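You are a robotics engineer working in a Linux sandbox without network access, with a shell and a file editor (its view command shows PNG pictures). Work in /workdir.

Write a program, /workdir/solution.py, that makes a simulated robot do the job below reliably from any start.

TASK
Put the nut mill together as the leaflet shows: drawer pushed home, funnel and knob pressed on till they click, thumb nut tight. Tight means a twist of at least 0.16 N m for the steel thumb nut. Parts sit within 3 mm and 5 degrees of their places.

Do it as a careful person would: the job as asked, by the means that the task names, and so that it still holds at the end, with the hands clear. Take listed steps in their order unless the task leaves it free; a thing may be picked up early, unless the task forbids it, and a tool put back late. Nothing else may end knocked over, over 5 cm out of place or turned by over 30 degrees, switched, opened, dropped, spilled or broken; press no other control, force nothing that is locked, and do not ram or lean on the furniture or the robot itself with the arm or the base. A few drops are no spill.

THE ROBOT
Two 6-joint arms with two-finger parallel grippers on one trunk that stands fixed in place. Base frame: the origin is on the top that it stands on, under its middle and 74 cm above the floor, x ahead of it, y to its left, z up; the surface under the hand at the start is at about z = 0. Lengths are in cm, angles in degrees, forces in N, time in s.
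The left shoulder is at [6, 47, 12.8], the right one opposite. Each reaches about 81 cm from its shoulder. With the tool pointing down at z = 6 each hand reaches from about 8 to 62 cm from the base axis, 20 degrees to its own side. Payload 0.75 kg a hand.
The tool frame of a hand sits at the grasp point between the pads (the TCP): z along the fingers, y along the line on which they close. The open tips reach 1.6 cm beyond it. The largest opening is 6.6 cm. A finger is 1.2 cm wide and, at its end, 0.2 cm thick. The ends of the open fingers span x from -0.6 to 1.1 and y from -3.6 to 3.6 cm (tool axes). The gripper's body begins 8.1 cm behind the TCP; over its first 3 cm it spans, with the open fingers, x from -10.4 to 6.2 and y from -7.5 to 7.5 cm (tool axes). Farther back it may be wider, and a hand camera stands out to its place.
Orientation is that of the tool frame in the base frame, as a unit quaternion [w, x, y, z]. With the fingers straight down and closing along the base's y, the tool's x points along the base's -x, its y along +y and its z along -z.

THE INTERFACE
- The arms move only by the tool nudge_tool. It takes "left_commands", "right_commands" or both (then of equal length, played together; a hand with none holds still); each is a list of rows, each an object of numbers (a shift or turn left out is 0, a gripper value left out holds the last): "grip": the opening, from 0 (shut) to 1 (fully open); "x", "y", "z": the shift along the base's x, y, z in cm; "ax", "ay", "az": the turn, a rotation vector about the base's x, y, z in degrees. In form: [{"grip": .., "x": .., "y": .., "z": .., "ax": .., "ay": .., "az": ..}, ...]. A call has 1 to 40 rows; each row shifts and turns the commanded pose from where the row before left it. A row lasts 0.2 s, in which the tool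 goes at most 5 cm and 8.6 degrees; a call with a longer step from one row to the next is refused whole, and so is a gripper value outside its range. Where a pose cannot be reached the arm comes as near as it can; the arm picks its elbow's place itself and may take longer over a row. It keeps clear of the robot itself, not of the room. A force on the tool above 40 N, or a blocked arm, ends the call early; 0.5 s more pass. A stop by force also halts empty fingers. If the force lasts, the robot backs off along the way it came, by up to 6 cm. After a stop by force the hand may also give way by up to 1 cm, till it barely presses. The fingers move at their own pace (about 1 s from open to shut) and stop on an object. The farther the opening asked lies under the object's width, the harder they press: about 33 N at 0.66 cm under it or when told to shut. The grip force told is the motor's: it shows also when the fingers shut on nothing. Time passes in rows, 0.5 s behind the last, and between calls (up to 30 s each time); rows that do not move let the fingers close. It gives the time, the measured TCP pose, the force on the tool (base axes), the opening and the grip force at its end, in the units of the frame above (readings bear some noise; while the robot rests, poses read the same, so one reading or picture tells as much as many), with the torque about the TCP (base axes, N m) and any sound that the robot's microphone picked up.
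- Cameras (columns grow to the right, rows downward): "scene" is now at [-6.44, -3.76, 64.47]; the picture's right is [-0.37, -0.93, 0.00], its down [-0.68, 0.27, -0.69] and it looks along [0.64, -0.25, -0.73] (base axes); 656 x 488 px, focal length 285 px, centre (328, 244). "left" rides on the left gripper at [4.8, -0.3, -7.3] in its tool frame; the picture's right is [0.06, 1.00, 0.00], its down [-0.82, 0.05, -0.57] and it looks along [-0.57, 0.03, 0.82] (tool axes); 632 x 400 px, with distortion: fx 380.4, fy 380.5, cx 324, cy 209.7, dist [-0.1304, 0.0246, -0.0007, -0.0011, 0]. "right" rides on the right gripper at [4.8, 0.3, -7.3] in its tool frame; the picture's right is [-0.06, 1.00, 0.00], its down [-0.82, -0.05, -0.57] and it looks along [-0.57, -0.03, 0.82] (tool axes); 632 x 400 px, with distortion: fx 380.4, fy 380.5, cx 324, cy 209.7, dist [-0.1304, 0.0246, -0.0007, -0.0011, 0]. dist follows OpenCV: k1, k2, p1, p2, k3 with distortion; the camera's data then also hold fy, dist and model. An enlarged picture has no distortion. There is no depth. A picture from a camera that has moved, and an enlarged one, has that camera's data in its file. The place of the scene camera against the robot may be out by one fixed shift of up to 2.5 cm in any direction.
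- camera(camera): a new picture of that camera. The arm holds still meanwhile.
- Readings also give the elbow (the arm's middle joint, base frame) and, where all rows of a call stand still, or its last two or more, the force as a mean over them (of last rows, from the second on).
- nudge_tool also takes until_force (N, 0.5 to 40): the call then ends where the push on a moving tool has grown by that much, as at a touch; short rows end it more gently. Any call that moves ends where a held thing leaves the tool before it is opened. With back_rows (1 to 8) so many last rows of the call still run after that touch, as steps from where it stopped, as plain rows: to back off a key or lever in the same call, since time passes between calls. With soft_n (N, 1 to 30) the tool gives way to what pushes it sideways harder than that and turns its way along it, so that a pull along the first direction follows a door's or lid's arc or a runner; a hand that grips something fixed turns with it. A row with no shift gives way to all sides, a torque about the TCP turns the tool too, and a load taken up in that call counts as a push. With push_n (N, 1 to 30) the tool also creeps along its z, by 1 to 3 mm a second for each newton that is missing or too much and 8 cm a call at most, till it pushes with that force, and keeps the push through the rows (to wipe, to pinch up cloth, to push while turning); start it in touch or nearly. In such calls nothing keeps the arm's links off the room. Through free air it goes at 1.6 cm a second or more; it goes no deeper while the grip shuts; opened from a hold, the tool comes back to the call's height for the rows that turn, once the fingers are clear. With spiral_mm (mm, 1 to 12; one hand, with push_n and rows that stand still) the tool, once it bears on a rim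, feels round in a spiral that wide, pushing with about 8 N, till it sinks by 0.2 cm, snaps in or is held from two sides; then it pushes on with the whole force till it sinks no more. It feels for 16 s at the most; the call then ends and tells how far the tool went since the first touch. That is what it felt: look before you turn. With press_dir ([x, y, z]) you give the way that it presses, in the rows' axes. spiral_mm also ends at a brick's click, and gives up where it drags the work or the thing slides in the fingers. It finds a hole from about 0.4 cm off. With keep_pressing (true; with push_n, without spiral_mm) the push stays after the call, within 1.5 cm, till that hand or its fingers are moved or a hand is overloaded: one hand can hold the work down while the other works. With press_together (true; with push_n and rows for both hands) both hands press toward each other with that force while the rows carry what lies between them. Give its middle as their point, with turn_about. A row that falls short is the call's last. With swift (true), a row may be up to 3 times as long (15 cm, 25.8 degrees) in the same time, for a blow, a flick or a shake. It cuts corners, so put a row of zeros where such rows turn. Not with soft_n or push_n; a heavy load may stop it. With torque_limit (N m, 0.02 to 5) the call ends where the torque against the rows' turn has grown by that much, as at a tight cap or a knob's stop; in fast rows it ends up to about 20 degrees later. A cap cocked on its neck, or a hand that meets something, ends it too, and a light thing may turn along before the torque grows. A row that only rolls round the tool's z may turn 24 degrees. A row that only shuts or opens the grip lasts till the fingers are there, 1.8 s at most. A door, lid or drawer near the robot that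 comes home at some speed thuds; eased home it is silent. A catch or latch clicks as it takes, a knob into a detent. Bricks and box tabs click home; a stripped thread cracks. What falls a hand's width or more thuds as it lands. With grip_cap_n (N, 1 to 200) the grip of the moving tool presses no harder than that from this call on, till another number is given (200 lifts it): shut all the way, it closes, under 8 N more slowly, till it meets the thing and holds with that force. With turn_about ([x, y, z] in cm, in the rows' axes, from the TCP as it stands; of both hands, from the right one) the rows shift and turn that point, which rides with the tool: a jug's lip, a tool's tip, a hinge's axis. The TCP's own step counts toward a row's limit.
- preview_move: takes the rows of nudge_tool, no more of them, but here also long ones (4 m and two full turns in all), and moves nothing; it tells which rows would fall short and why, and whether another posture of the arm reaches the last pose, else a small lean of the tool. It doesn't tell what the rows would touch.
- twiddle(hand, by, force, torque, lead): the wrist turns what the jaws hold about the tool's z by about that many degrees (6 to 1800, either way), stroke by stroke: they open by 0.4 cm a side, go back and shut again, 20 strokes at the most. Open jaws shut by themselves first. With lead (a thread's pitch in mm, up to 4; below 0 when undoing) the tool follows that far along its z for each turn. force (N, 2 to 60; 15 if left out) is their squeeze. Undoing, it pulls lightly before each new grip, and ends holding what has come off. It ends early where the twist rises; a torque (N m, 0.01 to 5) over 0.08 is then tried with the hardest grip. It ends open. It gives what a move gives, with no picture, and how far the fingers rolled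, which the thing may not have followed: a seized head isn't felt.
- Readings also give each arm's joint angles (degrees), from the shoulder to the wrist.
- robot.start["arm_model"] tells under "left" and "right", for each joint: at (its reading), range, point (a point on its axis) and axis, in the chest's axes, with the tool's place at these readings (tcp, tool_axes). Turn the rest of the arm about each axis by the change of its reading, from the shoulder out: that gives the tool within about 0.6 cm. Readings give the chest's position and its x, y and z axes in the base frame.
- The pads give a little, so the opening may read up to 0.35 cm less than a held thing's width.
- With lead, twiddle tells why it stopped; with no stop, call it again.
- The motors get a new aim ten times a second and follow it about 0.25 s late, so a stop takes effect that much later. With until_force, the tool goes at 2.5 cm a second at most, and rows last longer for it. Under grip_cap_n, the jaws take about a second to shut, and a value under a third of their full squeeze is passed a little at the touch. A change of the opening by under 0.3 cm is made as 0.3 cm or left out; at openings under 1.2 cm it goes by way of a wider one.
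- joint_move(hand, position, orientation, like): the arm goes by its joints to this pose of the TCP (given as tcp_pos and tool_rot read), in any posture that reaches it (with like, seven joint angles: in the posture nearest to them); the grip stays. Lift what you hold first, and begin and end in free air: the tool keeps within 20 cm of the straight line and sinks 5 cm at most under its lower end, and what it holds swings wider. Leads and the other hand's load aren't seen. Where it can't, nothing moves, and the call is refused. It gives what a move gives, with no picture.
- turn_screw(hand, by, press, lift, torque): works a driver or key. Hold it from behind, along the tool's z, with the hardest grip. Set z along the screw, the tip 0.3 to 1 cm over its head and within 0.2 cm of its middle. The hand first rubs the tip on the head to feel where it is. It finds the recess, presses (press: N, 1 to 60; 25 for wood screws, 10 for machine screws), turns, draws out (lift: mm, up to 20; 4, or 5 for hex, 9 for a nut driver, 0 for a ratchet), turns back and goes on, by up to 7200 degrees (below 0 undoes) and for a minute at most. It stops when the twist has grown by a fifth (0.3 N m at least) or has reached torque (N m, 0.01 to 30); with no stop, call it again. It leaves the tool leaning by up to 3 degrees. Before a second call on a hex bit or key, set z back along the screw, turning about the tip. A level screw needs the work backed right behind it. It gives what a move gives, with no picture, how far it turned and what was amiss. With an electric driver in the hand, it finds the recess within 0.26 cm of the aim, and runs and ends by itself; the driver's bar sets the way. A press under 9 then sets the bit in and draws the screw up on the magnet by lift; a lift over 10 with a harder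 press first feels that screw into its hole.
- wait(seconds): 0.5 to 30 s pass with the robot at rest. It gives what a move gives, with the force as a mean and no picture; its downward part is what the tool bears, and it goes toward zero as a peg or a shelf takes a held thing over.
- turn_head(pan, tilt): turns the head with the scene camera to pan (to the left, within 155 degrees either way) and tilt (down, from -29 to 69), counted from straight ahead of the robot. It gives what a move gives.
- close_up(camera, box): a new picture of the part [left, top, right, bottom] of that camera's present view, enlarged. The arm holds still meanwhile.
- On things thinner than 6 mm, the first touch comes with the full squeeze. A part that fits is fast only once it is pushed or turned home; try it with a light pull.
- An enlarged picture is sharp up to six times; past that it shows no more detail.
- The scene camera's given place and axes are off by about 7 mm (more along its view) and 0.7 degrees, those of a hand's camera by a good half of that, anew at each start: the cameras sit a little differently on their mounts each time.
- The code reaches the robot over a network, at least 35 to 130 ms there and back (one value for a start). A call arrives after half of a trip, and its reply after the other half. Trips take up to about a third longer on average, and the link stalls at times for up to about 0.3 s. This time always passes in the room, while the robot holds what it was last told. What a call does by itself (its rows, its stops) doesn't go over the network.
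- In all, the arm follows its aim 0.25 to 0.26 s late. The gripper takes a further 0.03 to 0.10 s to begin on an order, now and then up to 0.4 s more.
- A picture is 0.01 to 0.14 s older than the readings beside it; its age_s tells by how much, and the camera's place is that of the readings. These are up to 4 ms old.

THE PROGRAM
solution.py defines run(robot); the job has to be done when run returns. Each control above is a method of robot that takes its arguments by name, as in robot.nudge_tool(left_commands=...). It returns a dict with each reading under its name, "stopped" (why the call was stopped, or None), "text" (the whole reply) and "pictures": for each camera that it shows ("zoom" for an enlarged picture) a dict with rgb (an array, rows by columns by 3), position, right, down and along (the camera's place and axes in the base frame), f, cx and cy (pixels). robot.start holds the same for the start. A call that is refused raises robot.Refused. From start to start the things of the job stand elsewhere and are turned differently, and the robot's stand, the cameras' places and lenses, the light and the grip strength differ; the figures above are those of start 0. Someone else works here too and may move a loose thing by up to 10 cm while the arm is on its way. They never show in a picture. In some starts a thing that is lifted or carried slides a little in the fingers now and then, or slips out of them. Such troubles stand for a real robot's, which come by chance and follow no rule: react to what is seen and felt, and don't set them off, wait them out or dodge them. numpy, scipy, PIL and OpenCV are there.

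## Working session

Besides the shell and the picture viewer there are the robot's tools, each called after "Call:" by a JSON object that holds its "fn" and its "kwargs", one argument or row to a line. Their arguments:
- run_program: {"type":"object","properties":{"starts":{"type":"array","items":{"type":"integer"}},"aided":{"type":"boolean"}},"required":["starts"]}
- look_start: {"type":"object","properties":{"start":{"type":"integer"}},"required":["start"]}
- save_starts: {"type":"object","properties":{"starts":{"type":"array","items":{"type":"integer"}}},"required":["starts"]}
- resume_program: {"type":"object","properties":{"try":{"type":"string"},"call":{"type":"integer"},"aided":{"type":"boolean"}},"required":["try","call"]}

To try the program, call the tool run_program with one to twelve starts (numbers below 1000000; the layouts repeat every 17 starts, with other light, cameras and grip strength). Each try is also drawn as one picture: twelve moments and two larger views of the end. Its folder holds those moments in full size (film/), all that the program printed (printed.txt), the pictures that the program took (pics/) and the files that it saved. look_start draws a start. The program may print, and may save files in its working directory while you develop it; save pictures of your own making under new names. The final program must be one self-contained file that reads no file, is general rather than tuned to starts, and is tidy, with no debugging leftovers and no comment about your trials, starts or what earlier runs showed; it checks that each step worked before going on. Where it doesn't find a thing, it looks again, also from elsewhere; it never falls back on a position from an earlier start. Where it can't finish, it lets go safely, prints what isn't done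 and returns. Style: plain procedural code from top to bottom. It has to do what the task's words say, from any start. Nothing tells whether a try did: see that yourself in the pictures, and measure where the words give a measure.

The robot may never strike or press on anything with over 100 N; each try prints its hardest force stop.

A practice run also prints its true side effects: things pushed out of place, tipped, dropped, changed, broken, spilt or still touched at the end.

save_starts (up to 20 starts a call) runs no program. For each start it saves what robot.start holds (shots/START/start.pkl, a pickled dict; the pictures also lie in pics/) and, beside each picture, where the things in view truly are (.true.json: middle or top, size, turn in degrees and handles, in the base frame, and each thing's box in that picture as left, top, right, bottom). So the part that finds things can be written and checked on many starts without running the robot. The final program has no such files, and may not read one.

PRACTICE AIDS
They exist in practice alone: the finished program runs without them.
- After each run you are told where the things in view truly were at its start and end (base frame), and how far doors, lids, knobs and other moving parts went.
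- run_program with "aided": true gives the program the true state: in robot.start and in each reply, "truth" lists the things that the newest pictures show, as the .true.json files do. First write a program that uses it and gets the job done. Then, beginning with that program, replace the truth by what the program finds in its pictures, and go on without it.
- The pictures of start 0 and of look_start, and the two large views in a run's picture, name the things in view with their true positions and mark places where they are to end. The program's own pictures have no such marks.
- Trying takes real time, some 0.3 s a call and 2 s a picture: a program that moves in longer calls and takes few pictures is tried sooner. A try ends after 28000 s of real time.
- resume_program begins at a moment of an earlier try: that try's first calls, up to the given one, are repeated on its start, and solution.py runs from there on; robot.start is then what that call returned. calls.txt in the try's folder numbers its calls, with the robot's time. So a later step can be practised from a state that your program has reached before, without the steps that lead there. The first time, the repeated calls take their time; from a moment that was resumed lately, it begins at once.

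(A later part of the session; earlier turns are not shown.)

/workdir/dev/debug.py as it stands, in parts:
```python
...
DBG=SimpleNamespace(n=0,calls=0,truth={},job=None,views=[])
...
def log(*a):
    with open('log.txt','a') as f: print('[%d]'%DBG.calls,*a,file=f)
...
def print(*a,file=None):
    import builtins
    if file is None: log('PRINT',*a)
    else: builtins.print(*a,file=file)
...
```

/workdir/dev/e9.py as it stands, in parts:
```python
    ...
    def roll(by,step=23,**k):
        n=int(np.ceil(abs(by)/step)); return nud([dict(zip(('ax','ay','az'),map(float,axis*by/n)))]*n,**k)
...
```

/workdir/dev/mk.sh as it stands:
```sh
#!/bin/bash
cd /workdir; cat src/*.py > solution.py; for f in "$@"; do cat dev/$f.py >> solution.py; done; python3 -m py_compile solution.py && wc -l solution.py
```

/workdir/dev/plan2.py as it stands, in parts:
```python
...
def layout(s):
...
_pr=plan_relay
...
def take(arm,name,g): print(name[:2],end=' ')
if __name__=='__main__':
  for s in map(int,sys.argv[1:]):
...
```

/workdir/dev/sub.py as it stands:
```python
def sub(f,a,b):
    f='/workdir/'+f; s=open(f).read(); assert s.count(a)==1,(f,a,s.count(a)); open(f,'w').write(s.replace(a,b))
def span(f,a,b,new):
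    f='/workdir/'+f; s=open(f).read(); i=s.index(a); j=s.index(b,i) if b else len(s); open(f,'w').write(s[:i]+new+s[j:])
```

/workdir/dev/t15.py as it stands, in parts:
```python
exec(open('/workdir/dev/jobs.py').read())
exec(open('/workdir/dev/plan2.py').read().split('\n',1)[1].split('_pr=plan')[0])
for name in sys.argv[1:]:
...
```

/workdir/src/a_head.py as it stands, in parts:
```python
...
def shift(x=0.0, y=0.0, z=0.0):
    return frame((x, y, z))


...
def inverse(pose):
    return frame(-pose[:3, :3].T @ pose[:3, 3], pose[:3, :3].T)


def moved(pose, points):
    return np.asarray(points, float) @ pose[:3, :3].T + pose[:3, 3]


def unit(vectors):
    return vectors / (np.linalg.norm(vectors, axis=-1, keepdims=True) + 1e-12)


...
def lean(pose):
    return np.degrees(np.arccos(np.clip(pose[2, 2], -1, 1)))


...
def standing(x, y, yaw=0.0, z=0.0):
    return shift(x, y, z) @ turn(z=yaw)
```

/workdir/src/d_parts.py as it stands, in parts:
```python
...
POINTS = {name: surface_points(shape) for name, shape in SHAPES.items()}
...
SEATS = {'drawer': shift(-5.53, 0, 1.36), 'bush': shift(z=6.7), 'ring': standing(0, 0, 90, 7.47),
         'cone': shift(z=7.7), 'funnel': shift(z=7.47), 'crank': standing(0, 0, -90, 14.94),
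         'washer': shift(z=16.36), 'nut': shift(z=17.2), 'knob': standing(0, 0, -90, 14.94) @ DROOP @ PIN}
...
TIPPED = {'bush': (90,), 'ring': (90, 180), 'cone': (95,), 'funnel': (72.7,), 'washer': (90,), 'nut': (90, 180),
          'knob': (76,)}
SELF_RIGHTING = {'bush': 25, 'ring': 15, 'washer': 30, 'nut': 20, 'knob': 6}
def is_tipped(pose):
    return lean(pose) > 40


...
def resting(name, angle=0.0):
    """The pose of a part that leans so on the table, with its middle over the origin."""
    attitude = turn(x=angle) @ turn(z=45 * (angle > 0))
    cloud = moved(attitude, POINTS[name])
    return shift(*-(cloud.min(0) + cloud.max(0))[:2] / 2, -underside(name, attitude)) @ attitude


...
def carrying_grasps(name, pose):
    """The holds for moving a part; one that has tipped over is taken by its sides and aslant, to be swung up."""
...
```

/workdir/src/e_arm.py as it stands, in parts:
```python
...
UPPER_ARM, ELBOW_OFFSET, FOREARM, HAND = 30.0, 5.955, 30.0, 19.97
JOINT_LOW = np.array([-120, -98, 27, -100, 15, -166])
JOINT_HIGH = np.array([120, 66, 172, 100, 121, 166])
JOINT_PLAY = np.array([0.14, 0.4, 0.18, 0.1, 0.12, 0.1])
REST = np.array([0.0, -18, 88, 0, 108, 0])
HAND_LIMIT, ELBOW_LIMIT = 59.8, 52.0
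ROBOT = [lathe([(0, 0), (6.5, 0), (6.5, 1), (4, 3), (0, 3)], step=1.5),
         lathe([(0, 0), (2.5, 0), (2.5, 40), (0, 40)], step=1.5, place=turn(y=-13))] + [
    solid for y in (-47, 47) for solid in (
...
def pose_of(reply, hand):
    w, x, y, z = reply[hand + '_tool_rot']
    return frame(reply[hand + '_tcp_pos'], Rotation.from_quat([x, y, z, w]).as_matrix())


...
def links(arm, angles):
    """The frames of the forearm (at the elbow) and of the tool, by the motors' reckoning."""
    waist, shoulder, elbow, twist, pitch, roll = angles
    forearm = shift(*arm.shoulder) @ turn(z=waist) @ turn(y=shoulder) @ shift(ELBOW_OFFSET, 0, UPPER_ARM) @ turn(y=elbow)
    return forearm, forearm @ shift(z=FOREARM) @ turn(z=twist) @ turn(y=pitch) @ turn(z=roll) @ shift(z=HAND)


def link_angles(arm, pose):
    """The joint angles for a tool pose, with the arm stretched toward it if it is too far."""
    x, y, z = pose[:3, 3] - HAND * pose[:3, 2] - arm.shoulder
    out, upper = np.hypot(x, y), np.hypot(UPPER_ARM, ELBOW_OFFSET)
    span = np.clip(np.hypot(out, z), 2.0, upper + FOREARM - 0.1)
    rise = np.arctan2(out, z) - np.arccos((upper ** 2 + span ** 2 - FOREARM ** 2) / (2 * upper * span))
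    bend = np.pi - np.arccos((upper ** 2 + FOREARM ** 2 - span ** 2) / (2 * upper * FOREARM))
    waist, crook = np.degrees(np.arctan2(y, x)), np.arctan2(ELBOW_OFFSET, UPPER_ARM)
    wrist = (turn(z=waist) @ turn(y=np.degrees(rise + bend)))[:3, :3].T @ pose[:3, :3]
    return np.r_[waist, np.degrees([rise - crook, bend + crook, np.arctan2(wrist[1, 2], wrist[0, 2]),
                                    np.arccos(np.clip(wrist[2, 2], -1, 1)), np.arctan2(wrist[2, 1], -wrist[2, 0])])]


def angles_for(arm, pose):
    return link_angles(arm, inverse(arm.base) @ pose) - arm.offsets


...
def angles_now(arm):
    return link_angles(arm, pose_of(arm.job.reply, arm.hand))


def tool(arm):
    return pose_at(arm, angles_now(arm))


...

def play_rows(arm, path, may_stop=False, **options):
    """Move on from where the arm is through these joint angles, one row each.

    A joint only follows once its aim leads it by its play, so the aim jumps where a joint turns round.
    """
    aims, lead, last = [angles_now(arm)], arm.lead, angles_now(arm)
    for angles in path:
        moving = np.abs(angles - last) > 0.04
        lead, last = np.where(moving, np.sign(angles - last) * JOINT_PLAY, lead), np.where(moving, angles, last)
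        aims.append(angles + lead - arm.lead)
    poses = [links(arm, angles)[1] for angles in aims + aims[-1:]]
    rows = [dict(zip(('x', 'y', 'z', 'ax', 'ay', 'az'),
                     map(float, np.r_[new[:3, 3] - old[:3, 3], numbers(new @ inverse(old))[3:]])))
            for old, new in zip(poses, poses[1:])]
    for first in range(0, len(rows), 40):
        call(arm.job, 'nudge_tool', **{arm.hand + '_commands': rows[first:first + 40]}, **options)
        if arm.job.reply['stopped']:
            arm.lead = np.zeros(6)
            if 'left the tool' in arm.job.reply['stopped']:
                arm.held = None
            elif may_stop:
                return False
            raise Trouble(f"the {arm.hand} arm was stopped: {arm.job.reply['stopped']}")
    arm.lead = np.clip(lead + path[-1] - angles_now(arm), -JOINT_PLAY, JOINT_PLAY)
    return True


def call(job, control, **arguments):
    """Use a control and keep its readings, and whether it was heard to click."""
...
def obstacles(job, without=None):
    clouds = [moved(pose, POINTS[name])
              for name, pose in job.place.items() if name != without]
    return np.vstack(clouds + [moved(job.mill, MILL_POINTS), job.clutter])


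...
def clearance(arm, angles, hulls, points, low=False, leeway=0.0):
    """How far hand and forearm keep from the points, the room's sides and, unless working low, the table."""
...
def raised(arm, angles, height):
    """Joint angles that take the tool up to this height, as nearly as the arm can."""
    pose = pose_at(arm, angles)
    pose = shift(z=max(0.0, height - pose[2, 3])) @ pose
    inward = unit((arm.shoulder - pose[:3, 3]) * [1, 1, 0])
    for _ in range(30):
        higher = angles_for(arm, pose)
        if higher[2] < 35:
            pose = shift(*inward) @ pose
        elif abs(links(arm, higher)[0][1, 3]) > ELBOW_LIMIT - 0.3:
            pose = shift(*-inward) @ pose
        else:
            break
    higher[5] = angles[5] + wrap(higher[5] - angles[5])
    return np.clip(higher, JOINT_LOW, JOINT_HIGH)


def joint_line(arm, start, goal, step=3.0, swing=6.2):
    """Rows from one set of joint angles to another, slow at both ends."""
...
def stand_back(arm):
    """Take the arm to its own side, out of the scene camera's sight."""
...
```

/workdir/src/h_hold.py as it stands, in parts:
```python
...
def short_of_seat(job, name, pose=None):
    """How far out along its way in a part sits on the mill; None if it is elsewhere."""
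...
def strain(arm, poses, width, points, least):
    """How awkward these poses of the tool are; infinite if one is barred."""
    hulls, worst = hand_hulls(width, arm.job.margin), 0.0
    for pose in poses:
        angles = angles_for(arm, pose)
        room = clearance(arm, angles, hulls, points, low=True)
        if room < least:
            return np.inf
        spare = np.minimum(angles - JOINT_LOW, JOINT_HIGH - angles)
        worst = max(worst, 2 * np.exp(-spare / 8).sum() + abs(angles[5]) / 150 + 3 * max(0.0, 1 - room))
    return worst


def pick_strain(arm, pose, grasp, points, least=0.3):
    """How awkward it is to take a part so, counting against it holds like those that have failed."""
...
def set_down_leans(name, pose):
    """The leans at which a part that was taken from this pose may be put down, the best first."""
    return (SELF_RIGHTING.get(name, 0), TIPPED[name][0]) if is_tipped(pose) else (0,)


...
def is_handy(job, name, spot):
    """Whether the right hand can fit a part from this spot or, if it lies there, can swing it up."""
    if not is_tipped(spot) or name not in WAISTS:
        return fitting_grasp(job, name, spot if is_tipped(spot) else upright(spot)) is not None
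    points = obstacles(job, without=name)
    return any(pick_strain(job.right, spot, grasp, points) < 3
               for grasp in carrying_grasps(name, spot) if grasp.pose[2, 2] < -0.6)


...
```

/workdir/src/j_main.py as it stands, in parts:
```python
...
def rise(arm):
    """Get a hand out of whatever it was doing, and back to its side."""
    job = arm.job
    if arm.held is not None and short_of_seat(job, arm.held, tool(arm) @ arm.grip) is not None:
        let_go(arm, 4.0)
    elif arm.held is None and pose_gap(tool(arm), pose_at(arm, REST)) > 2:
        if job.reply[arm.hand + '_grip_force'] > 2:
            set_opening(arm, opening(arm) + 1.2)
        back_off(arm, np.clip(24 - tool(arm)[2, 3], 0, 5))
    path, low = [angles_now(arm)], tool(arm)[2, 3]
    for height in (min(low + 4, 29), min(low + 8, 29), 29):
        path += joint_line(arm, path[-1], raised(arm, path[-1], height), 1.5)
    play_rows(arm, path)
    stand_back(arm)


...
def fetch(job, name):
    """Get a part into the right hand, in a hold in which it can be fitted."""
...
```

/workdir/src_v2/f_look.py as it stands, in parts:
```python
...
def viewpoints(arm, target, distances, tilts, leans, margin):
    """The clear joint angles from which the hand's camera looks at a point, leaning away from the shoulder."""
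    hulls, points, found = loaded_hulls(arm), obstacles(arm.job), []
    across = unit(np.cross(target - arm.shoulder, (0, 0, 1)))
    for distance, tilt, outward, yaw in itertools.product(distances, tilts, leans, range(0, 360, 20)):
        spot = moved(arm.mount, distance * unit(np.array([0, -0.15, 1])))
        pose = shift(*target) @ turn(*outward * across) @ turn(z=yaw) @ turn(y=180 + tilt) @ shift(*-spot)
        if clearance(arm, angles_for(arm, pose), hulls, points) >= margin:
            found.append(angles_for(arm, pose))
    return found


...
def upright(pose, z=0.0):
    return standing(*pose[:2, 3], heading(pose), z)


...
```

```bash
cd /workdir && python3 - <<'E'
exec(open('dev/sub.py').read())
f='src/e_arm.py'
sub(f,"JOINT_LOW = np.array([-120, -98, 27, -100, 15, -166])","JOINT_LOW = np.array([-120, -98, 31, -100, 15, -166])")
sub(f,"HAND_LIMIT, ELBOW_LIMIT = 59.8, 52.0\n","HAND_LIMIT, ELBOW_LIMIT = 59.8, 52.0\nSTRETCHED, WELL_BENT = 11.0, 42.0  # the elbow's angles\n")
sub(f,'''def link_angles(arm, pose):
    """The joint angles for a tool pose, with the arm stretched toward it if it is too far."""''','''def link_angles(arm, pose, slack=0.01):
    """The joint angles for a tool pose; toward one that is too far the arm is stretched but for some slack."""''')
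sub(f,"upper + FOREARM - 0.1)","upper + FOREARM - slack)")
sub(f,"link_angles(arm, inverse(arm.base) @ pose) - arm.offsets","link_angles(arm, inverse(arm.base) @ pose, 0.75) - arm.offsets")
sub(f,'''def play_rows(arm''','''def borne(angles):
    """The aims at which the soft joints bear the arm's weight at these angles."""
    upper, fore, hand = np.sin(np.radians([angles[1] + STRETCHED, angles[1:3].sum(), angles[[1, 2, 4]].sum()]))
    return angles - [0, 1.23 * upper + 0.34 * fore, 0.58 * fore + 0.09 * hand, 0, 0.15 * hand, 0]


def unlock_elbow(arm):
    """An elbow that has snapped through its stretched position only comes back by a move of the joints."""
    readings = arm.job.reply[arm.hand + '_joint angles']
    if readings[3] < STRETCHED:
        pose = links(arm, link_angles(arm, pose_of(arm.job.reply, arm.hand), 2.0))[1]
        call(arm.job, 'joint_move', hand=arm.hand, position=pose[:3, 3].tolist(), like=list(readings),
             orientation=np.roll(Rotation.from_matrix(pose[:3, :3]).as_quat(), 1).tolist())


def play_rows(arm''')
sub(f,'''    aims, lead, last = [angles_now(arm)], arm.lead, angles_now(arm)
''','''    lead, last = arm.lead, angles_now(arm)
    aims = [borne(last) + lead]
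''')
sub(f,"aims.append(angles + lead - arm.lead)","aims.append(borne(angles) + lead)")
sub(f,'''    arm.lead = np.clip(lead + path[-1] - angles_now(arm), -JOINT_PLAY, JOINT_PLAY)
''','''    unlock_elbow(arm)
    arm.lead = np.clip(lead + path[-1] - angles_now(arm), -JOINT_PLAY, JOINT_PLAY)
''')
sub(f,"if higher[2] < 35:","if higher[2] < WELL_BENT:")
sub('src/f_look.py','''        if clearance(arm, angles_for(arm, pose), hulls, points) >= margin:
            found.append(angles_for(arm, pose))
''','''        angles = angles_for(arm, pose)
        if angles[2] > WELL_BENT and clearance(arm, angles, hulls, points) >= margin:
            found.append(angles)
''')
sub('src/j_main.py','''    job = arm.job
    if arm.held is not None and short_of_seat(job, arm.held, tool''','''    job = arm.job
    unlock_elbow(arm)
    if arm.held is not None and short_of_seat(job, arm.held, tool''')
E
sed -n '/===== nut/,$p' runs/033_start32/log.txt | head -30 | cut -c1-260; cat dev/jobs.py dev/ov.py
```

```text
[474] ===== nut t 771.6 667
[474] take right nut cost 0.0 [  3.   6. 126.   1.  48.   2.]
[477] fit_near nut 0.71 330 -0.02 0.06 -0.02 0.00 o 60
[482]  settle True 3 -0.04 0.10 -0.11
[485]  advance True 3 -0.05 0.01 -0.11 F 0.90 0.30 3.30 
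[485]  settle True 0 -0.06 0.01 0.09
[488] grip nut w 2.83 0.8 395 0.02 -0.00 -0.04 -0.52 1.50 0.00 o 61
[489] nudge_tool TEXT stopped in row 9 (right hand): the held thing left the tool; the commanded pose is now the measured one ['heard: thud', 'stopped in row 9 (right hand): the held thing left the tool; the commanded pose is now the measured one']
[489] PRINT Trying again: the right arm was stopped: stopped in row 9 (right hand): the held thing left the tool; the commanded pose is now the measured one.
[491]   g -0.09 -0.04 -0.38 z 22.02 F -0 -1 -6 w 1.19
[495] mill scene True 0.95 857 -0.00 0.00 -0.00 o 62
[496] mill scene True 0.95 857 -0.00 0.00 -0.00 o 63
[496] SEAT nut None sup 0.23 0.00 0.00 0.00 0.00 0.00 0.00 true ('-4.80 -12.70 -17.20 -116.00', 180) o 64
[502] spot scene 499 cpu 2 ['nut 0.90@502(28,-30)'] missing [] o 65
[502] clutter 2921 o 66
[502] ===== nut t 804.6 697
[502] relay nut right 12.00 -6.00 180 margin 0.6
[502] take right nut cost 1.0 [ 27.  -2. 139.  22.  38.  99.]
[505] fit_near nut 0.44 267 0.41 -0.27 0.14 0.00 o 67
[505] PRINT Trying again: the nut needs another hold.
[505] ===== nut t 815.9 702
[505] NOWAY relay nut 0.6
[505] NOWAY relay nut 0.15
[505] NOWAY relay nut -0.3
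[505] PRINT Trying again: the nut is out of reach.
[506]   g -0.31 -0.06 -0.36 z 10.69 F 1 1 -6 w 6.53
[510] mill scene True 0.95 857 0.00 -0.00 -0.00 o 68
[511] mill scene True 0.95 858 -0.00 0.00 0.00 o 69
[511] SEAT nut None sup 0.79 -4.88 -12.76 -15.76 166.15 -69.24 0.00 true ('-4.80 -12.70 -17.20 -116.00', 180) o 70
[515] spot scene 515 cpu 0 [] missing [] o 71
exec(open('/workdir/dev/views.py').read())
import base64
def get_job(run,tag,k=0):
    f=sorted(glob.glob('/workdir/runs/%s/job_%s_*.txt'%(run,tag)),key=lambda s:int(s.split('_')[-1][:-4]))[k]
    job,truth,calls=pickle.loads(zlib.decompress(base64.b64decode(open(f).read()))); job.margin=.6; job.upset=False; job.specks=getattr(job,'specks',ROBOT_POINTS); job.mirages=getattr(job,'mirages',defaultdict(list)); return job
def why(arm,pose,width,job):
    a=angles_for(arm,pose); h=hand_hulls(width,job.margin)
    if overreach(arm,a): return 'range %s el %.0f'%(np.round(a),links(arm,a)[0][1,3])
    out={}
    for n,p in [('mill',moved(job.mill,MILL_POINTS)),('clutter',job.clutter)]+[(n,moved(p,POINTS[n])) for n,p in job.place.items()]:
        c=clearance(arm,a,h,p,low=True)
        if c<1: out[n]=round(float(c),2)
    return out if len(out)<9 else 'wall/table'
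def get_calls(run):
    f=open('/workdir/runs/%s/calls.pkl'%run,'rb'); C=[None]
    while 1:
        try: C.append(pickle.load(f))
        except EOFError: return C
def trace(job,run,a,b,hand='right'):
    arm=getattr(job,hand)
    for i,(c,k,r) in list(enumerate(get_calls(run)[1:],1))[a-1:b]:
        if c=='nudge_tool' and hand+'_commands' in k:
            job.reply=r; rows=k[hand+'_commands']; d=np.array([sum(x.get(n,0) for x in rows) for n in 'xyz'])
            print(i,len(rows),d,moved(tool(arm),(0,0,TIP)),np.array(r[hand+'_wrist_force']).round(),opening(arm),why(arm,tool(arm),opening(arm),job))
import sys,cv2,numpy as np,glob
# usage: ov.py rundir cols scale ids...   (o-number overlays, or pNNN for pics/NNN_*.png, fN for film)
d,cols,sc=glob.glob('/workdir/runs/'+sys.argv[1]+'*')[0],int(sys.argv[2]),float(sys.argv[3]); ims=[]
for a in sys.argv[4:]:
    if '-' in a: ids=range(int(a.split('-')[0]),int(a.split('-')[1])+1)
    else: ids=[a]
    for i in ids:
        f=d+'/o%03d.jpg'%int(i) if str(i)[0].isdigit() else glob.glob(d+'/pics/%03d_*.png'%int(i[1:]))[0] if i[0]=='p' else sorted(glob.glob(d+'/film/*'))[int(i[1:])]
        im=cv2.imread(f)
        if im is not None: ims.append(cv2.resize(im,None,fx=sc,fy=sc,interpolation=cv2.INTER_AREA if sc<1 else cv2.INTER_CUBIC))
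w=max(i.shape[1] for i in ims); h=max(i.shape[0] for i in ims)
W=np.zeros((h*((len(ims)+cols-1)//cols),w*cols,3),np.uint8)
for k,i in enumerate(ims): W[k//cols*h:k//cols*h+i.shape[0],k%cols*w:k%cols*w+i.shape[1]]=i
cv2.imwrite('/workdir/pics/a.png',W)
```

```bash
cd /workdir && python3 dev/ov.py 033_start32 2 1 65 67 66 70
```

```text
(no output)
```

View /workdir/pics/a.png

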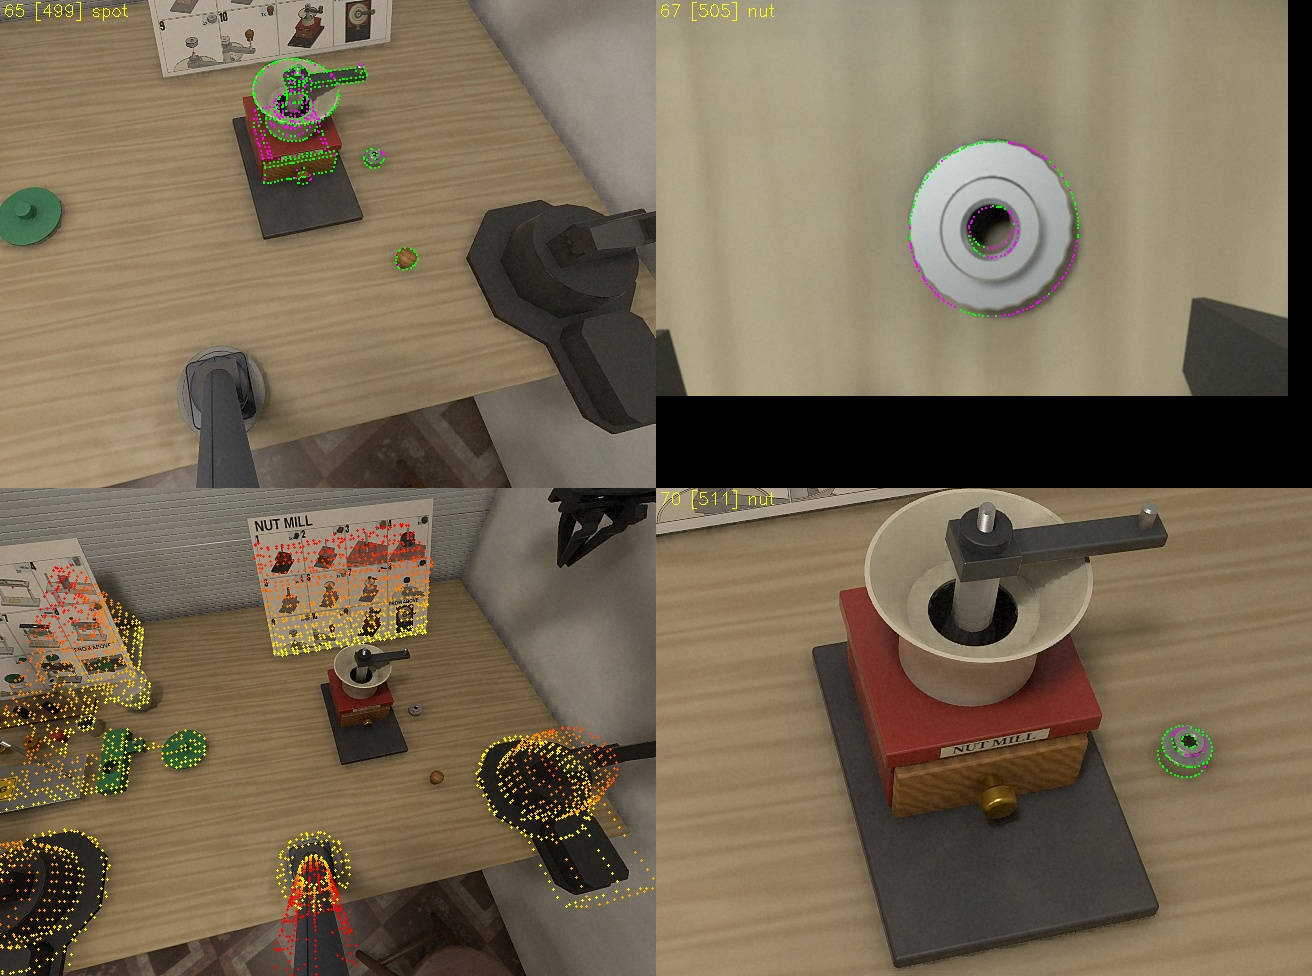

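```bash
cd /workdir && python3 - <<'E'
exec(open('dev/sub.py').read())
f='src/h_hold.py'
sub(f,'''    return (SELF_RIGHTING.get(name, 0), TIPPED[name][0]) if is_tipped(pose) else (0,)
''','''    if not is_tipped(pose):
        return [0]
    return [SELF_RIGHTING.get(name, 0), *(angle for angle in TIPPED[name] if angle < lean(pose) + 40)]
''')
sub(f,'''    points = obstacles(job, without=name)
    return any(pick_strain(job.right, spot, grasp, points) < 3
               for grasp in carrying_grasps(name, spot) if grasp.pose[2, 2] < -0.6)
''','''    points, steepest = obstacles(job, without=name), 0.72 if lean(spot) > 135 else -0.6
    return any(pick_strain(job.right, spot, grasp, points) < 3
               for grasp in carrying_grasps(name, spot) if grasp.pose[2, 2] < steepest)
''')
E
cat dev/load.py; cat > dev/mc.py <<'E'
# random drop positions: can the planner still fetch the part?
exec(open('/workdir/dev/plan2.py').read().split("if __name__")[0])
import random,io,contextlib
def plan_relay(job,name):
    r=_pr(job,name)
    if r:
        job.place[name]=r[2] if is_tipped(r[2]) else upright(r[2]); LOG.append('%s%d'%(r[0].hand[0],lean(r[2])))
    return r
def take(arm,name,g): pass
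def clear_the_way(job,name): pass
def sample(seed):
    rnd=random.Random(seed); job=layout(rnd.randrange(17)); order=list(SEATS); name=rnd.choice(order[1:])
    for n in order[:order.index(name)]: job.place[n]=job.mill@SEATS[n]; job.fitted.append(n)
    job.place.pop(name,None); job.upset=True
    obs=obstacles(job); angle=rnd.choice([0,*TIPPED.get(name,())]); tree=KDTree(obs[obs[:,2]<9][:,:2])
    while True:
        x,y=rnd.uniform(3,50),rnd.uniform(-52,18); pose=standing(x,y,rnd.uniform(0,360))@resting(name,angle); P=moved(pose,POINTS[name]); loc=moved(inverse(job.mill),P)
        inside=(loc[:,0]>-14.8)&(loc[:,0]<7)&(abs(loc[:,1])<7.5)
        if np.hypot(x-job.mill[0,3],y-job.mill[1,3])>28: continue
        if inside.all() and (loc[:,0]<(-8.6 if abs(loc[:,1]).min()<1 else -6.4)).all(): job.place[name]=shift(z=1.36)@pose; break
        if not inside.any() and tree.query(P[:,:2])[0].min()>.3 and P[:,0].max()<job.clutter[0,0]: job.place[name]=pose; break
    return job,name,angle
if __name__=='__main__':
  for seed in range(int(sys.argv[1]),int(sys.argv[2])):
    job,name,angle=sample(seed); p=job.place[name]; LOG=[]; t=time.time()
    try: fetch(job,name); r='ok'
    except Trouble as e: r='FAIL'
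    c=moved(p,POINTS[name]).mean(0)
    print(seed,r,name,angle,c.round(0),moved(inverse(job.mill),c).round(0)[:2],LOG,'%.0fs'%(time.time()-t),flush=True)
E
export OMP_NUM_THREADS=1 OPENBLAS_NUM_THREADS=1; (timeout 500 python3 dev/mc.py 0 150 > /tmp/mc1.txt &) ; timeout 500 python3 dev/mc.py 150 300 > /tmp/mc2.txt; sleep 5; cat /tmp/mc?.txt | wc -l; grep -h FAIL /tmp/mc?.txt
```

```text
import glob,pickle,time,sys,json
for f in sorted(glob.glob('/workdir/src/*.py')): exec(compile(open(f).read(),f,'exec'))
exec(open('/workdir/dev/vis.py').read().split('\n',2)[2])
300
11 FAIL knob 76 [27. -8.  1.] [-10.  10.] [] 1s
16 FAIL knob 76 [43. -2.  1.] [10.  5.] [] 1s
98 FAIL bush 90 [ 46. -24.   1.] [  7. -17.] [] 1s
148 FAIL bush 90 [ 49. -32.   1.] [ 12. -14.] [] 1s
166 FAIL nut 90 [ 30. -26.   1.] [ -6. -10.] [] 1s
271 FAIL washer 90 [ 35. -26.   1.] [ 1. -9.] [] 1s
283 FAIL cone 95 [ 21. -37.   1.] [-15. -20.] [] 1s
```

```bash
cd /workdir && export OMP_NUM_THREADS=1 OPENBLAS_NUM_THREADS=1; (python3 dev/plan2.py 0 1 2 3 4 5 6 7 > /tmp/p1.txt &); python3 dev/plan2.py 8 9 10 11 12 13 14 15 16; sleep 3; cat /tmp/p1.txt
cat > dev/e14.py <<'E'

def assemble(job):
    for arm in (job.left,job.right): rise(arm)
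    arm=job.left
    for k in range(3):
        q=np.array([-40.,35,32,0,100,0]); play_rows(arm,joint_line(arm,angles_now(arm),q))
        log('EXP at',job.reply['left_joint angles'])
        p=tool(arm); w=moved(p,(0,0,-HAND))-arm.shoulder; u=unit(w)
        row=lambda d:dict(zip('xyz',map(float,d)))
        call(job,'nudge_tool',left_commands=[row(u*.6+(0,0,-2))]*3+[row(-u*.6+(0,0,-1))]*(k+1))
        log('EXP pushed',job.reply['left_joint angles'],job.reply['left_tcp_pos'])
        call(job,'nudge_tool',left_commands=[row(-u*.8+(0,0,2))]*2)
        log('EXP back',job.reply['left_joint angles'],job.reply['left_tcp_pos'])
        if job.reply['left_joint angles'][3]>STRETCHED: job.reply['left_joint angles']=[*job.reply['left_joint angles'][:3],5.0,*job.reply['left_joint angles'][4:]]
        unlock_elbow(arm)
        log('EXP unlocked',job.reply['left_joint angles'],job.reply['left_tcp_pos'])
        stand_back(arm); log('EXP rest',job.reply['left_joint angles'])
E
dev/mk.sh debug hooks e14
```

```text
8: [crank r c0.0 m0.6 0s] cr [knob r c0.0 m0.6 1s] kn dr [crank r c0.0 m0.6 0s] cr [bush l c0.0 m0.6 1s] bu bu ri co fu cr wa [nut r c1.0 m0.6 0s] nu nu kn 
9: [nut r c0.0 m0.6 1s] nu dr bu ri [cone l c0.0 m0.6 1s] co co fu cr wa nu [knob r c1.0 m0.6 1s] kn kn 
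10: dr [ring l c0.0 m0.6 1s] ri ri co fu cr wa nu kn 
11: [cone l c0.0 m0.6 1s] co dr bu [ring l c0.0 m0.6 1s] ri ri co fu cr wa nu kn 
12: [ring r c1.0 m0.6 1s] ri [washer r c0.0 m0.6 0s] wa [knob r c0.0 m0.6 1s] kn dr [bush l c0.0 m0.6 1s] bu bu ri [cone l c0.0 m0.6 1s] co co fu [crank r c0.0 m0.6 0s] cr cr wa [nut r c1.0 m0.6 1s] nu nu kn 
13: [ring r c1.0 m0.6 1s] ri [nut r c0.0 m0.6 1s] nu dr bu ri co fu cr wa nu kn 
14: [crank r c0.0 m0.6 0s] cr [washer r c0.0 m0.6 1s] wa dr bu [ring l c1.0 m0.6 1s] ri ri [cone l c0.0 m0.6 1s] co co fu cr wa nu [knob r c1.0 m0.6 1s] kn kn 
15: [ring r c1.0 m0.6 1s] ri [washer r c0.0 m0.6 1s] wa dr [bush l c0.0 m0.6 1s] bu bu ri [cone l c0.0 m0.6 1s] co co fu cr wa nu [knob r c1.0 m0.6 1s] kn kn 
16: [nut r c0.0 m0.6 1s] nu dr [bush l c0.0 m0.6 1s] bu bu [ring l c0.0 m0.6 1s] ri ri co fu [crank r c1.0 m0.6 0s] cr cr wa nu kn 
0: dr [bush l c0.0 m0.6 1s] bu bu [ring l c0.0 m0.6 1s] ri ri [cone l c0.0 m0.6 1s] co co fu cr wa nu kn 
1: [cone r c0.0 m0.6 1s] co [crank r c0.0 m0.6 0s] cr [nut r c0.0 m0.6 1s] nu dr bu [ring l c0.0 m0.6 1s] ri ri co fu cr [washer r c1.0 m0.6 0s] wa wa nu kn 
2: [knob r c0.0 m0.6 1s] kn dr bu [ring l c0.0 m0.6 1s] ri ri [cone l c0.0 m0.6 1s] co co fu cr wa nu kn 
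3: [nut r c0.0 m0.6 1s] nu dr [bush l c0.0 m0.6 1s] bu bu ri [cone l c0.0 m0.6 1s] co co fu cr [washer r c1.0 m0.6 0s] wa wa nu kn 
4: [ring r c1.0 m0.6 1s] ri dr [bush l c0.0 m0.6 1s] bu bu ri [cone l c0.0 m0.6 1s] co co fu cr wa nu [knob r c1.0 m0.6 1s] kn kn 
5: [bush r c1.0 m0.6 0s] bu dr bu [ring l c0.0 m0.6 1s] ri ri [cone l c0.0 m0.6 1s] co co fu [crank r c1.6 m0.6 0s] cr cr wa nu kn 
6: [knob r c0.0 m0.6 1s] kn dr ri co fu cr [washer r c1.0 m0.6 1s] wa wa nu kn 
7: dr [bush r c1.0 m0.6 1s] bu bu ri [cone l c0.0 m0.6 1s] co co fu cr wa nu [knob r c1.0 m0.6 1s] kn kn 
2405 solution.py
```

Call:
{"fn": "run_program", "kwargs": {
  "starts": [24],
  "aided": true
}}

```text
start 24: the program ran to its end; ended at 50 s after 21 calls; force stops 0; side effects: none; picture: runs/034_start24/film.png
truly, at the start (base frame, cm): red mill body middle [28.8, -19.7, 9.2], turned -97.0 degrees; wooden mill drawer middle [16.5, 6.7, 2.3], turned -116.0 degrees; toothed ring middle [38.2, -5.1, 1.5], turned -91.0 degrees; brass bush middle [40.7, 1.4, 0.5], turned -5.0 degrees; grinding cone middle [42.6, 10.0, 4.3], turned 33.0 degrees; iron crank middle [30.5, -50.0, 1.1], turned -105.0 degrees; black washer middle [27.1, -35.0, 0.4], turned 88.0 degrees; cream feed funnel middle [42.7, -41.1, 3.2], turned -82.0 degrees; wooden crank knob middle [12.0, -31.4, 1.6], turned 161.0 degrees; steel thumb nut middle [16.0, -7.6, 0.8], turned -100.0 degrees; long sleeve middle [46.0, 46.5, 5.6], turned 90.0 degrees; steel spout middle [38.7, 42.7, 2.0], turned 90.0 degrees; hopper middle [44.5, 33.0, 3.9], turned 90.0 degrees; long sleeve middle [46.0, 64.5, 5.6], turned 90.0 degrees; peg board middle [46.0, 55.5, 1.5], turned -90.0 degrees; leaflet middle [61.9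, 55.5, 13.3], turned -90.0 degrees
truly, at the end (base frame, cm): red mill body middle [28.8, -19.7, 9.2], turned -97.0 degrees; wooden mill drawer middle [16.5, 6.7, 2.3], turned -116.0 degrees; toothed ring middle [38.2, -5.1, 1.5], turned -91.0 degrees; brass bush middle [40.7, 1.4, 0.5], turned -5.0 degrees; grinding cone middle [42.6, 10.0, 4.3], turned 33.0 degrees; iron crank middle [30.5, -50.0, 1.1], turned -105.0 degrees; black washer middle [27.1, -35.0, 0.4], turned 88.0 degrees; cream feed funnel middle [42.7, -41.1, 3.2], turned -82.0 degrees; wooden crank knob middle [12.0, -31.4, 1.6], turned 161.0 degrees; steel thumb nut middle [16.0, -7.6, 0.8], turned -100.0 degrees; long sleeve middle [46.0, 46.5, 5.6], turned 90.0 degrees; steel spout middle [38.7, 42.7, 2.0], turned 90.0 degrees; filler base middle [27.5, 55.5, 8.7], turned -90.0 degrees; green portion slide middle [29.5, 35.3, 1.6], turned 0.0 degrees; hopper middle [44.5, 33.0, 3.9], turned 90.0 degrees; long sleeve middle [46.0, 64.5, 5.6], turned 90.0 degrees
```

```bash
cd /workdir && cut -c1-260 runs/034_start24/log.txt
```

```text
[7] EXP at [40.0, 34.0, 0.0, 33.1, -0.2, 99.7, 0.1]
[8] EXP pushed [40.1, 32.4, 0.0, 50.8, -0.2, 84.6, 0.2] [48.19, 11.55, 19.0]
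[9] EXP back [40.1, 30.1, 0.0, 49.6, -0.2, 88.4, 0.2] [47.21, 12.37, 21.61]
[10] EXP unlocked [40.1, 30.4, 0.0, 49.8, -0.2, 88.4, 0.2] [47.23, 12.39, 21.23]
[11] EXP rest [-0.3, -17.4, 0.0, 88.7, 0.0, 107.6, -0.3]
[12] EXP at [40.2, 32.6, 0.0, 36.3, 0.0, 98.2, 0.4]
[13] EXP pushed [40.3, 30.6, 0.0, 56.6, 0.0, 80.9, 0.4] [47.59, 11.77, 17.47]
[14] EXP back [40.3, 28.0, 0.0, 55.8, 0.0, 84.5, 0.4] [46.59, 12.6, 20.14]
[15] EXP unlocked [40.3, 28.4, 0.0, 55.8, 0.0, 84.7, 0.4] [46.56, 12.63, 19.8]
[16] EXP rest [0.3, -17.8, 0.0, 89.3, -0.2, 107.4, 0.0]
[17] EXP at [40.1, 34.0, 0.0, 33.3, 0.1, 99.8, 0.2]
[18] EXP pushed [40.1, 29.3, 0.0, 61.0, 0.1, 77.8, 0.2] [47.25, 12.13, 16.37]
[19] EXP back [40.1, 26.4, 0.0, 60.8, 0.1, 81.1, 0.2] [46.23, 13.0, 18.95]
[20] EXP unlocked [40.2, 26.9, 0.0, 60.8, 0.1, 81.3, 0.2] [46.23, 13.01, 18.47]
[21] EXP rest [-0.3, -17.6, 0.0, 88.8, 0.0, 107.4, -0.3]
[21] PRINT The nut mill is assembled.
```

```bash
cd /workdir && cat > dev/e14.py <<'E'

def assemble(job):
    for arm in (job.left,job.right): rise(arm)
    arm=job.left
    for k in range(4):
        q=np.array([-50.,38,32,0,100,0]); play_rows(arm,joint_line(arm,angles_now(arm),q))
        log('EXP at',job.reply['left_joint angles'])
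        p=tool(arm); w=moved(p,(0,0,-HAND))-arm.shoulder; u=unit(w); up=unit(np.cross(np.cross(u,(0,0,1)),u))
        row=lambda d:dict(zip('xyz',map(float,d)))
        call(job,'nudge_tool',left_commands=[row(u*(.3,.35,.4,.5)[k])]*3)
        log('EXP pushed',job.reply['left_joint angles'],job.reply['left_tcp_pos'])
        call(job,'nudge_tool',left_commands=[row(up*1.5)]*2+[row(-u*.2+up*2)]*3)
        log('EXP back',job.reply['left_joint angles'],job.reply['left_tcp_pos'])
        unlock_elbow(arm)
        log('EXP unlocked',job.reply['left_joint angles'],job.reply['left_tcp_pos'])
        stand_back(arm); log('EXP rest',job.reply['left_joint angles'])
E
dev/mk.sh debug hooks e14
```

```text
2404 solution.py
```

Call:
{"fn": "run_program", "kwargs": {
  "starts": [24],
  "aided": true
}}

```text
start 24: the program ran to its end; ended at 64 s after 22 calls; force stops 0; side effects: none; picture: runs/035_start24/film.png
truly, at the start (base frame, cm): red mill body middle [28.8, -19.7, 9.2], turned -97.0 degrees; wooden mill drawer middle [16.5, 6.7, 2.3], turned -116.0 degrees; toothed ring middle [38.2, -5.1, 1.5], turned -91.0 degrees; brass bush middle [40.7, 1.4, 0.5], turned -5.0 degrees; grinding cone middle [42.6, 10.0, 4.3], turned 33.0 degrees; iron crank middle [30.5, -50.0, 1.1], turned -105.0 degrees; black washer middle [27.1, -35.0, 0.4], turned 88.0 degrees; cream feed funnel middle [42.7, -41.1, 3.2], turned -82.0 degrees; wooden crank knob middle [12.0, -31.4, 1.6], turned 161.0 degrees; steel thumb nut middle [16.0, -7.6, 0.8], turned -100.0 degrees; long sleeve middle [46.0, 46.5, 5.6], turned 90.0 degrees; steel spout middle [38.7, 42.7, 2.0], turned 90.0 degrees; hopper middle [44.5, 33.0, 3.9], turned 90.0 degrees; long sleeve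 middle [46.0, 64.5, 5.6], turned 90.0 degrees; peg board middle [46.0, 55.5, 1.5], turned -90.0 degrees; leaflet middle [61.9, 55.5, 13.3], turned -90.0 degrees
truly, at the end (base frame, cm): red mill body middle [28.8, -19.7, 9.2], turned -97.0 degrees; wooden mill drawer middle [16.5, 6.7, 2.3], turned -116.0 degrees; toothed ring middle [38.2, -5.1, 1.5], turned -91.0 degrees; brass bush middle [40.7, 1.4, 0.5], turned -5.0 degrees; grinding cone middle [42.6, 10.0, 4.3], turned 33.0 degrees; iron crank middle [30.5, -50.0, 1.1], turned -105.0 degrees; black washer middle [27.1, -35.0, 0.4], turned 88.0 degrees; cream feed funnel middle [42.7, -41.1, 3.2], turned -82.0 degrees; wooden crank knob middle [12.0, -31.4, 1.6], turned 161.0 degrees; steel thumb nut middle [16.0, -7.6, 0.8], turned -100.0 degrees; long sleeve middle [46.0, 46.5, 5.6], turned 90.0 degrees; steel spout middle [38.7, 42.7, 2.0], turned 90.0 degrees; filler base middle [27.5, 55.5, 8.7], turned -90.0 degrees; green portion slide middle [29.5, 35.3, 1.6], turned 0.0 degrees; hopper middle [44.5, 33.0, 3.9], turned 90.0 degrees; long sleeve middle [46.0, 64.5, 5.6], turned 90.0 degrees
```

```bash
cd /workdir && cut -c1-260 runs/035_start24/log.txt
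```

```text
[7] EXP at [50.0, 37.3, 0.0, 32.5, -0.2, 100.1, 0.1]
[8] EXP pushed [50.0, 44.1, 0.0, 18.8, -0.2, 106.7, 0.2] [41.7, 4.56, 24.2]
[9] EXP back [50.0, 40.0, 0.0, 12.3, -0.1, 117.9, 0.2] [38.85, 7.97, 30.6]
[9] EXP unlocked [50.0, 40.0, 0.0, 12.3, -0.1, 117.9, 0.2] [38.85, 7.97, 30.6]
[10] EXP rest [-0.7, -17.5, 0.0, 85.4, 0.0, 109.8, -0.8]
[11] EXP at [50.3, 36.3, 0.0, 34.7, 0.0, 99.1, 0.2]
[12] EXP pushed [50.3, 44.3, 0.0, 18.7, 0.0, 106.9, 0.2] [41.47, 4.36, 24.01]
[13] EXP back [50.4, 39.2, 0.0, 14.5, -0.1, 117.0, 0.3] [38.53, 7.75, 30.37]
[13] EXP unlocked [50.4, 39.2, 0.0, 14.5, -0.1, 117.0, 0.3] [38.53, 7.75, 30.37]
[14] EXP rest [-0.4, -18.2, 0.0, 86.0, 0.0, 109.5, -0.6]
[15] EXP at [50.1, 36.7, 0.0, 33.1, -0.1, 99.6, 0.3]
[16] EXP pushed [50.1, 44.8, 0.0, 17.1, -0.1, 107.4, 0.3] [41.61, 4.37, 24.38]
[17] EXP back [50.1, 40.2, 0.0, 11.4, 0.0, 118.0, 0.3] [38.71, 7.83, 30.82]
[17] EXP unlocked [50.1, 40.2, 0.0, 11.4, 0.0, 118.0, 0.3] [38.71, 7.83, 30.82]
[18] EXP rest [-0.6, -17.4, 0.0, 85.5, 0.1, 109.6, -0.6]
[19] EXP at [50.2, 36.3, 0.0, 34.6, 0.1, 99.0, 0.2]
[20] nudge_tool TEXT None ['left hand out of reach, approached as far as the arm can: row 3 (row 3: the arm is stretched; short by 0.4 cm and 0.0 degrees)']
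[20] EXP pushed [50.2, 45.7, 0.0, 15.6, 0.1, 108.2, 0.2] [41.5, 4.25, 24.23]
[21] EXP back [50.2, 39.7, 0.0, 13.9, 0.1, 117.4, 0.3] [38.59, 7.73, 30.14]
[21] EXP unlocked [50.2, 39.7, 0.0, 13.9, 0.1, 117.4, 0.3] [38.59, 7.73, 30.14]
[22] EXP rest [-0.5, -18.0, 0.0, 85.1, 0.0, 109.9, -0.7]
[22] PRINT The nut mill is assembled.
```

```bash
cd /workdir && cat > dev/e14.py <<'E'

def run(robot):
    job=SimpleNamespace(robot=robot,reply=robot.start,clicks=0,left=None,right=None); DBG.job=None
    arm=SimpleNamespace(job=job,hand='left',shoulder=np.array([6,47,12.82]),lead=np.zeros(6),held=None); job.left=job.right=arm; job.place={}
    log('EXP',job.reply['left_joint angles'],job.reply['left_tcp_pos'])
    unlock_elbow(arm); log('EXP unlocked',job.reply['left_joint angles'],job.reply['left_tcp_pos'])
    play_rows(arm,joint_line(arm,angles_now(arm),REST)); log('EXP rest',job.reply['left_joint angles'],job.reply['left_tcp_pos'])
E
dev/mk.sh debug hooks e14; sed -n 62,68p runs/033_start24/calls.txt | cut -c1-150
```

```text
2395 solution.py
62 135.0 s camera
63 139.9 s nudge_tool
64 140.0 s camera
65 147.8 s nudge_tool
66 148.9 s nudge_tool
67 149.9 s nudge_tool
68 150.8 s nudge_tool
```

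Call:
{"fn": "resume_program", "kwargs": {
  "try": "033_start24",
  "call": 63,
  "aided": true
}}

```text
start 24: the program crashed; ended at 148 s after 2 calls; force stops 0; side effects: none; picture: runs/036_start24/film.png
truly, at the start (base frame, cm): red mill body middle [28.8, -19.7, 9.2], turned -97.0 degrees; wooden mill drawer middle [16.5, 6.7, 2.3], turned -116.0 degrees; toothed ring middle [38.2, -5.1, 1.5], turned -91.0 degrees; brass bush middle [40.7, 1.4, 0.5], turned -5.0 degrees; grinding cone middle [42.6, 10.0, 4.3], turned 33.0 degrees; iron crank middle [30.5, -50.0, 1.1], turned -105.0 degrees; black washer middle [27.1, -35.0, 0.4], turned 88.0 degrees; cream feed funnel middle [42.7, -41.1, 3.2], turned -82.0 degrees; wooden crank knob middle [12.0, -31.4, 1.6], turned 161.0 degrees; steel thumb nut middle [16.0, -7.6, 0.8], turned -100.0 degrees; long sleeve middle [46.0, 46.5, 5.6], turned 90.0 degrees; steel spout middle [38.7, 42.7, 2.0], turned 90.0 degrees; hopper middle [44.5, 33.0, 3.9], turned 90.0 degrees; long sleeve middle [46.0, 64.5, 5.6], turned 90.0 degrees; peg board middle [46.0, 55.5, 1.5], turned -90.0 degrees; leaflet middle [61.9, 55.5, 13.3], turned -90.0 degrees
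truly, at the end (base frame, cm): red mill body middle [28.8, -19.7, 9.2], turned -97.0 degrees; wooden mill drawer middle [16.5, 6.7, 2.3], turned -116.0 degrees; toothed ring middle [38.2, -5.1, 1.5], turned -91.0 degrees; brass bush middle [40.7, 1.4, 0.5], turned -5.0 degrees; grinding cone middle [42.6, 10.0, 4.3], turned 33.0 degrees; iron crank middle [30.5, -50.0, 1.1], turned -105.0 degrees; black washer middle [27.1, -35.0, 0.4], turned 88.0 degrees; cream feed funnel middle [42.7, -41.1, 3.2], turned -82.0 degrees; wooden crank knob middle [12.0, -31.4, 1.6], turned 161.0 degrees; steel thumb nut middle [16.0, -7.6, 0.8], turned -100.0 degrees; long sleeve middle [46.0, 46.5, 5.6], turned 90.0 degrees; hopper middle [44.5, 33.0, 3.9], turned 90.0 degrees; leaflet middle [61.9, 55.5, 13.3], turned -90.0 degrees; steel spout middle [38.7, 42.7, 2.0], turned 90.0 degrees; green portion slide middle [29.5, 35.3, 1.6], turned 0.0 degrees; peg board middle [46.0, 55.5, 1.5], turned -90.0 degrees
Traceback (most recent call last):
  File "solution.py", line 2395, in run
    play_rows(arm,joint_line(arm,angles_now(arm),REST)); log('EXP rest',job.reply['left_joint angles'],job.reply['left_tcp_pos'])
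    ~~~~~~~~~^^^^^^^^^^^^^^^^^^^^^^^^^^^^^^^^^^^^^^^^^^
  File "solution.py", line 737, in play_rows
    raise Trouble(f"the {arm.hand} arm was stopped: {arm.job.reply['stopped']}")
<run_path>.Trouble: the left arm was stopped: stopped in row 31 (left hand): the arm was blocked; the commanded pose is now the measured one
```

```bash
cd /workdir && cut -c1-260 runs/036_*/log.txt
```

```text
[0] EXP [86.0, 50.4, 0.0, 2.0, -14.0, 113.8, 40.4] [14.23, -7.7, 26.67]
[1] EXP unlocked [86.0, 51.5, 0.0, 1.9, -14.1, 116.6, 40.3] [14.13, -7.0, 25.45]
[2] nudge_tool TEXT stopped in row 31 (left hand): the arm was blocked; the commanded pose is now the measured one ['stopped in row 31 (left hand): the arm was blocked; the commanded pose is now the measured one']
```

```bash
cd /workdir && python3 - <<'E'
exec(open('dev/sub.py').read())
span('src/e_arm.py',"    readings = arm.job.reply[arm.hand + '_joint angles']","\n\ndef play_rows",'''    like = list(arm.job.reply[arm.hand + '_joint angles'])
    if like[3] < STRETCHED:
        angles = link_angles(arm, pose_of(arm.job.reply, arm.hand), 3.0)
        like[1], like[3], like[5] = angles[[1, 2, 4]].tolist()
        pose = links(arm, angles)[1]
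        call(arm.job, 'joint_move', hand=arm.hand, position=pose[:3, 3].tolist(), like=like,
             orientation=np.roll(Rotation.from_matrix(pose[:3, :3]).as_quat(), 1).tolist())
''')
E
dev/mk.sh debug hooks e14
```

```text
2397 solution.py
```

Call:
{"fn": "resume_program", "kwargs": {
  "try": "033_start24",
  "call": 63,
  "aided": true
}}

```text
start 24: the program crashed; ended at 148 s after 2 calls; force stops 0; side effects: none; picture: runs/037_start24/film.png
truly, at the start (base frame, cm): red mill body middle [28.8, -19.7, 9.2], turned -97.0 degrees; wooden mill drawer middle [16.5, 6.7, 2.3], turned -116.0 degrees; toothed ring middle [38.2, -5.1, 1.5], turned -91.0 degrees; brass bush middle [40.7, 1.4, 0.5], turned -5.0 degrees; grinding cone middle [42.6, 10.0, 4.3], turned 33.0 degrees; iron crank middle [30.5, -50.0, 1.1], turned -105.0 degrees; black washer middle [27.1, -35.0, 0.4], turned 88.0 degrees; cream feed funnel middle [42.7, -41.1, 3.2], turned -82.0 degrees; wooden crank knob middle [12.0, -31.4, 1.6], turned 161.0 degrees; steel thumb nut middle [16.0, -7.6, 0.8], turned -100.0 degrees; long sleeve middle [46.0, 46.5, 5.6], turned 90.0 degrees; steel spout middle [38.7, 42.7, 2.0], turned 90.0 degrees; hopper middle [44.5, 33.0, 3.9], turned 90.0 degrees; long sleeve middle [46.0, 64.5, 5.6], turned 90.0 degrees; peg board middle [46.0, 55.5, 1.5], turned -90.0 degrees; leaflet middle [61.9, 55.5, 13.3], turned -90.0 degrees
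truly, at the end (base frame, cm): red mill body middle [28.8, -19.7, 9.2], turned -97.0 degrees; wooden mill drawer middle [16.5, 6.7, 2.3], turned -116.0 degrees; toothed ring middle [38.2, -5.1, 1.5], turned -91.0 degrees; brass bush middle [40.7, 1.4, 0.5], turned -5.0 degrees; grinding cone middle [42.6, 10.0, 4.3], turned 33.0 degrees; iron crank middle [30.5, -50.0, 1.1], turned -105.0 degrees; black washer middle [27.1, -35.0, 0.4], turned 88.0 degrees; cream feed funnel middle [42.7, -41.1, 3.2], turned -82.0 degrees; wooden crank knob middle [12.0, -31.4, 1.6], turned 161.0 degrees; steel thumb nut middle [16.0, -7.6, 0.8], turned -100.0 degrees; long sleeve middle [46.0, 46.5, 5.6], turned 90.0 degrees; hopper middle [44.5, 33.0, 3.9], turned 90.0 degrees; leaflet middle [61.9, 55.5, 13.3], turned -90.0 degrees; steel spout middle [38.7, 42.7, 2.0], turned 90.0 degrees; peg board middle [46.0, 55.5, 1.5], turned -90.0 degrees; long sleeve middle [46.0, 64.5, 5.6], turned 90.0 degrees
Traceback (most recent call last):
  File "solution.py", line 2397, in run
    play_rows(arm,joint_line(arm,angles_now(arm),REST)); log('EXP rest',job.reply['left_joint angles'],job.reply['left_tcp_pos'])
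    ~~~~~~~~~^^^^^^^^^^^^^^^^^^^^^^^^^^^^^^^^^^^^^^^^^^
  File "solution.py", line 739, in play_rows
    raise Trouble(f"the {arm.hand} arm was stopped: {arm.job.reply['stopped']}")
<run_path>.Trouble: the left arm was stopped: stopped in row 31 (left hand): the arm was blocked; the commanded pose is now the measured one
```

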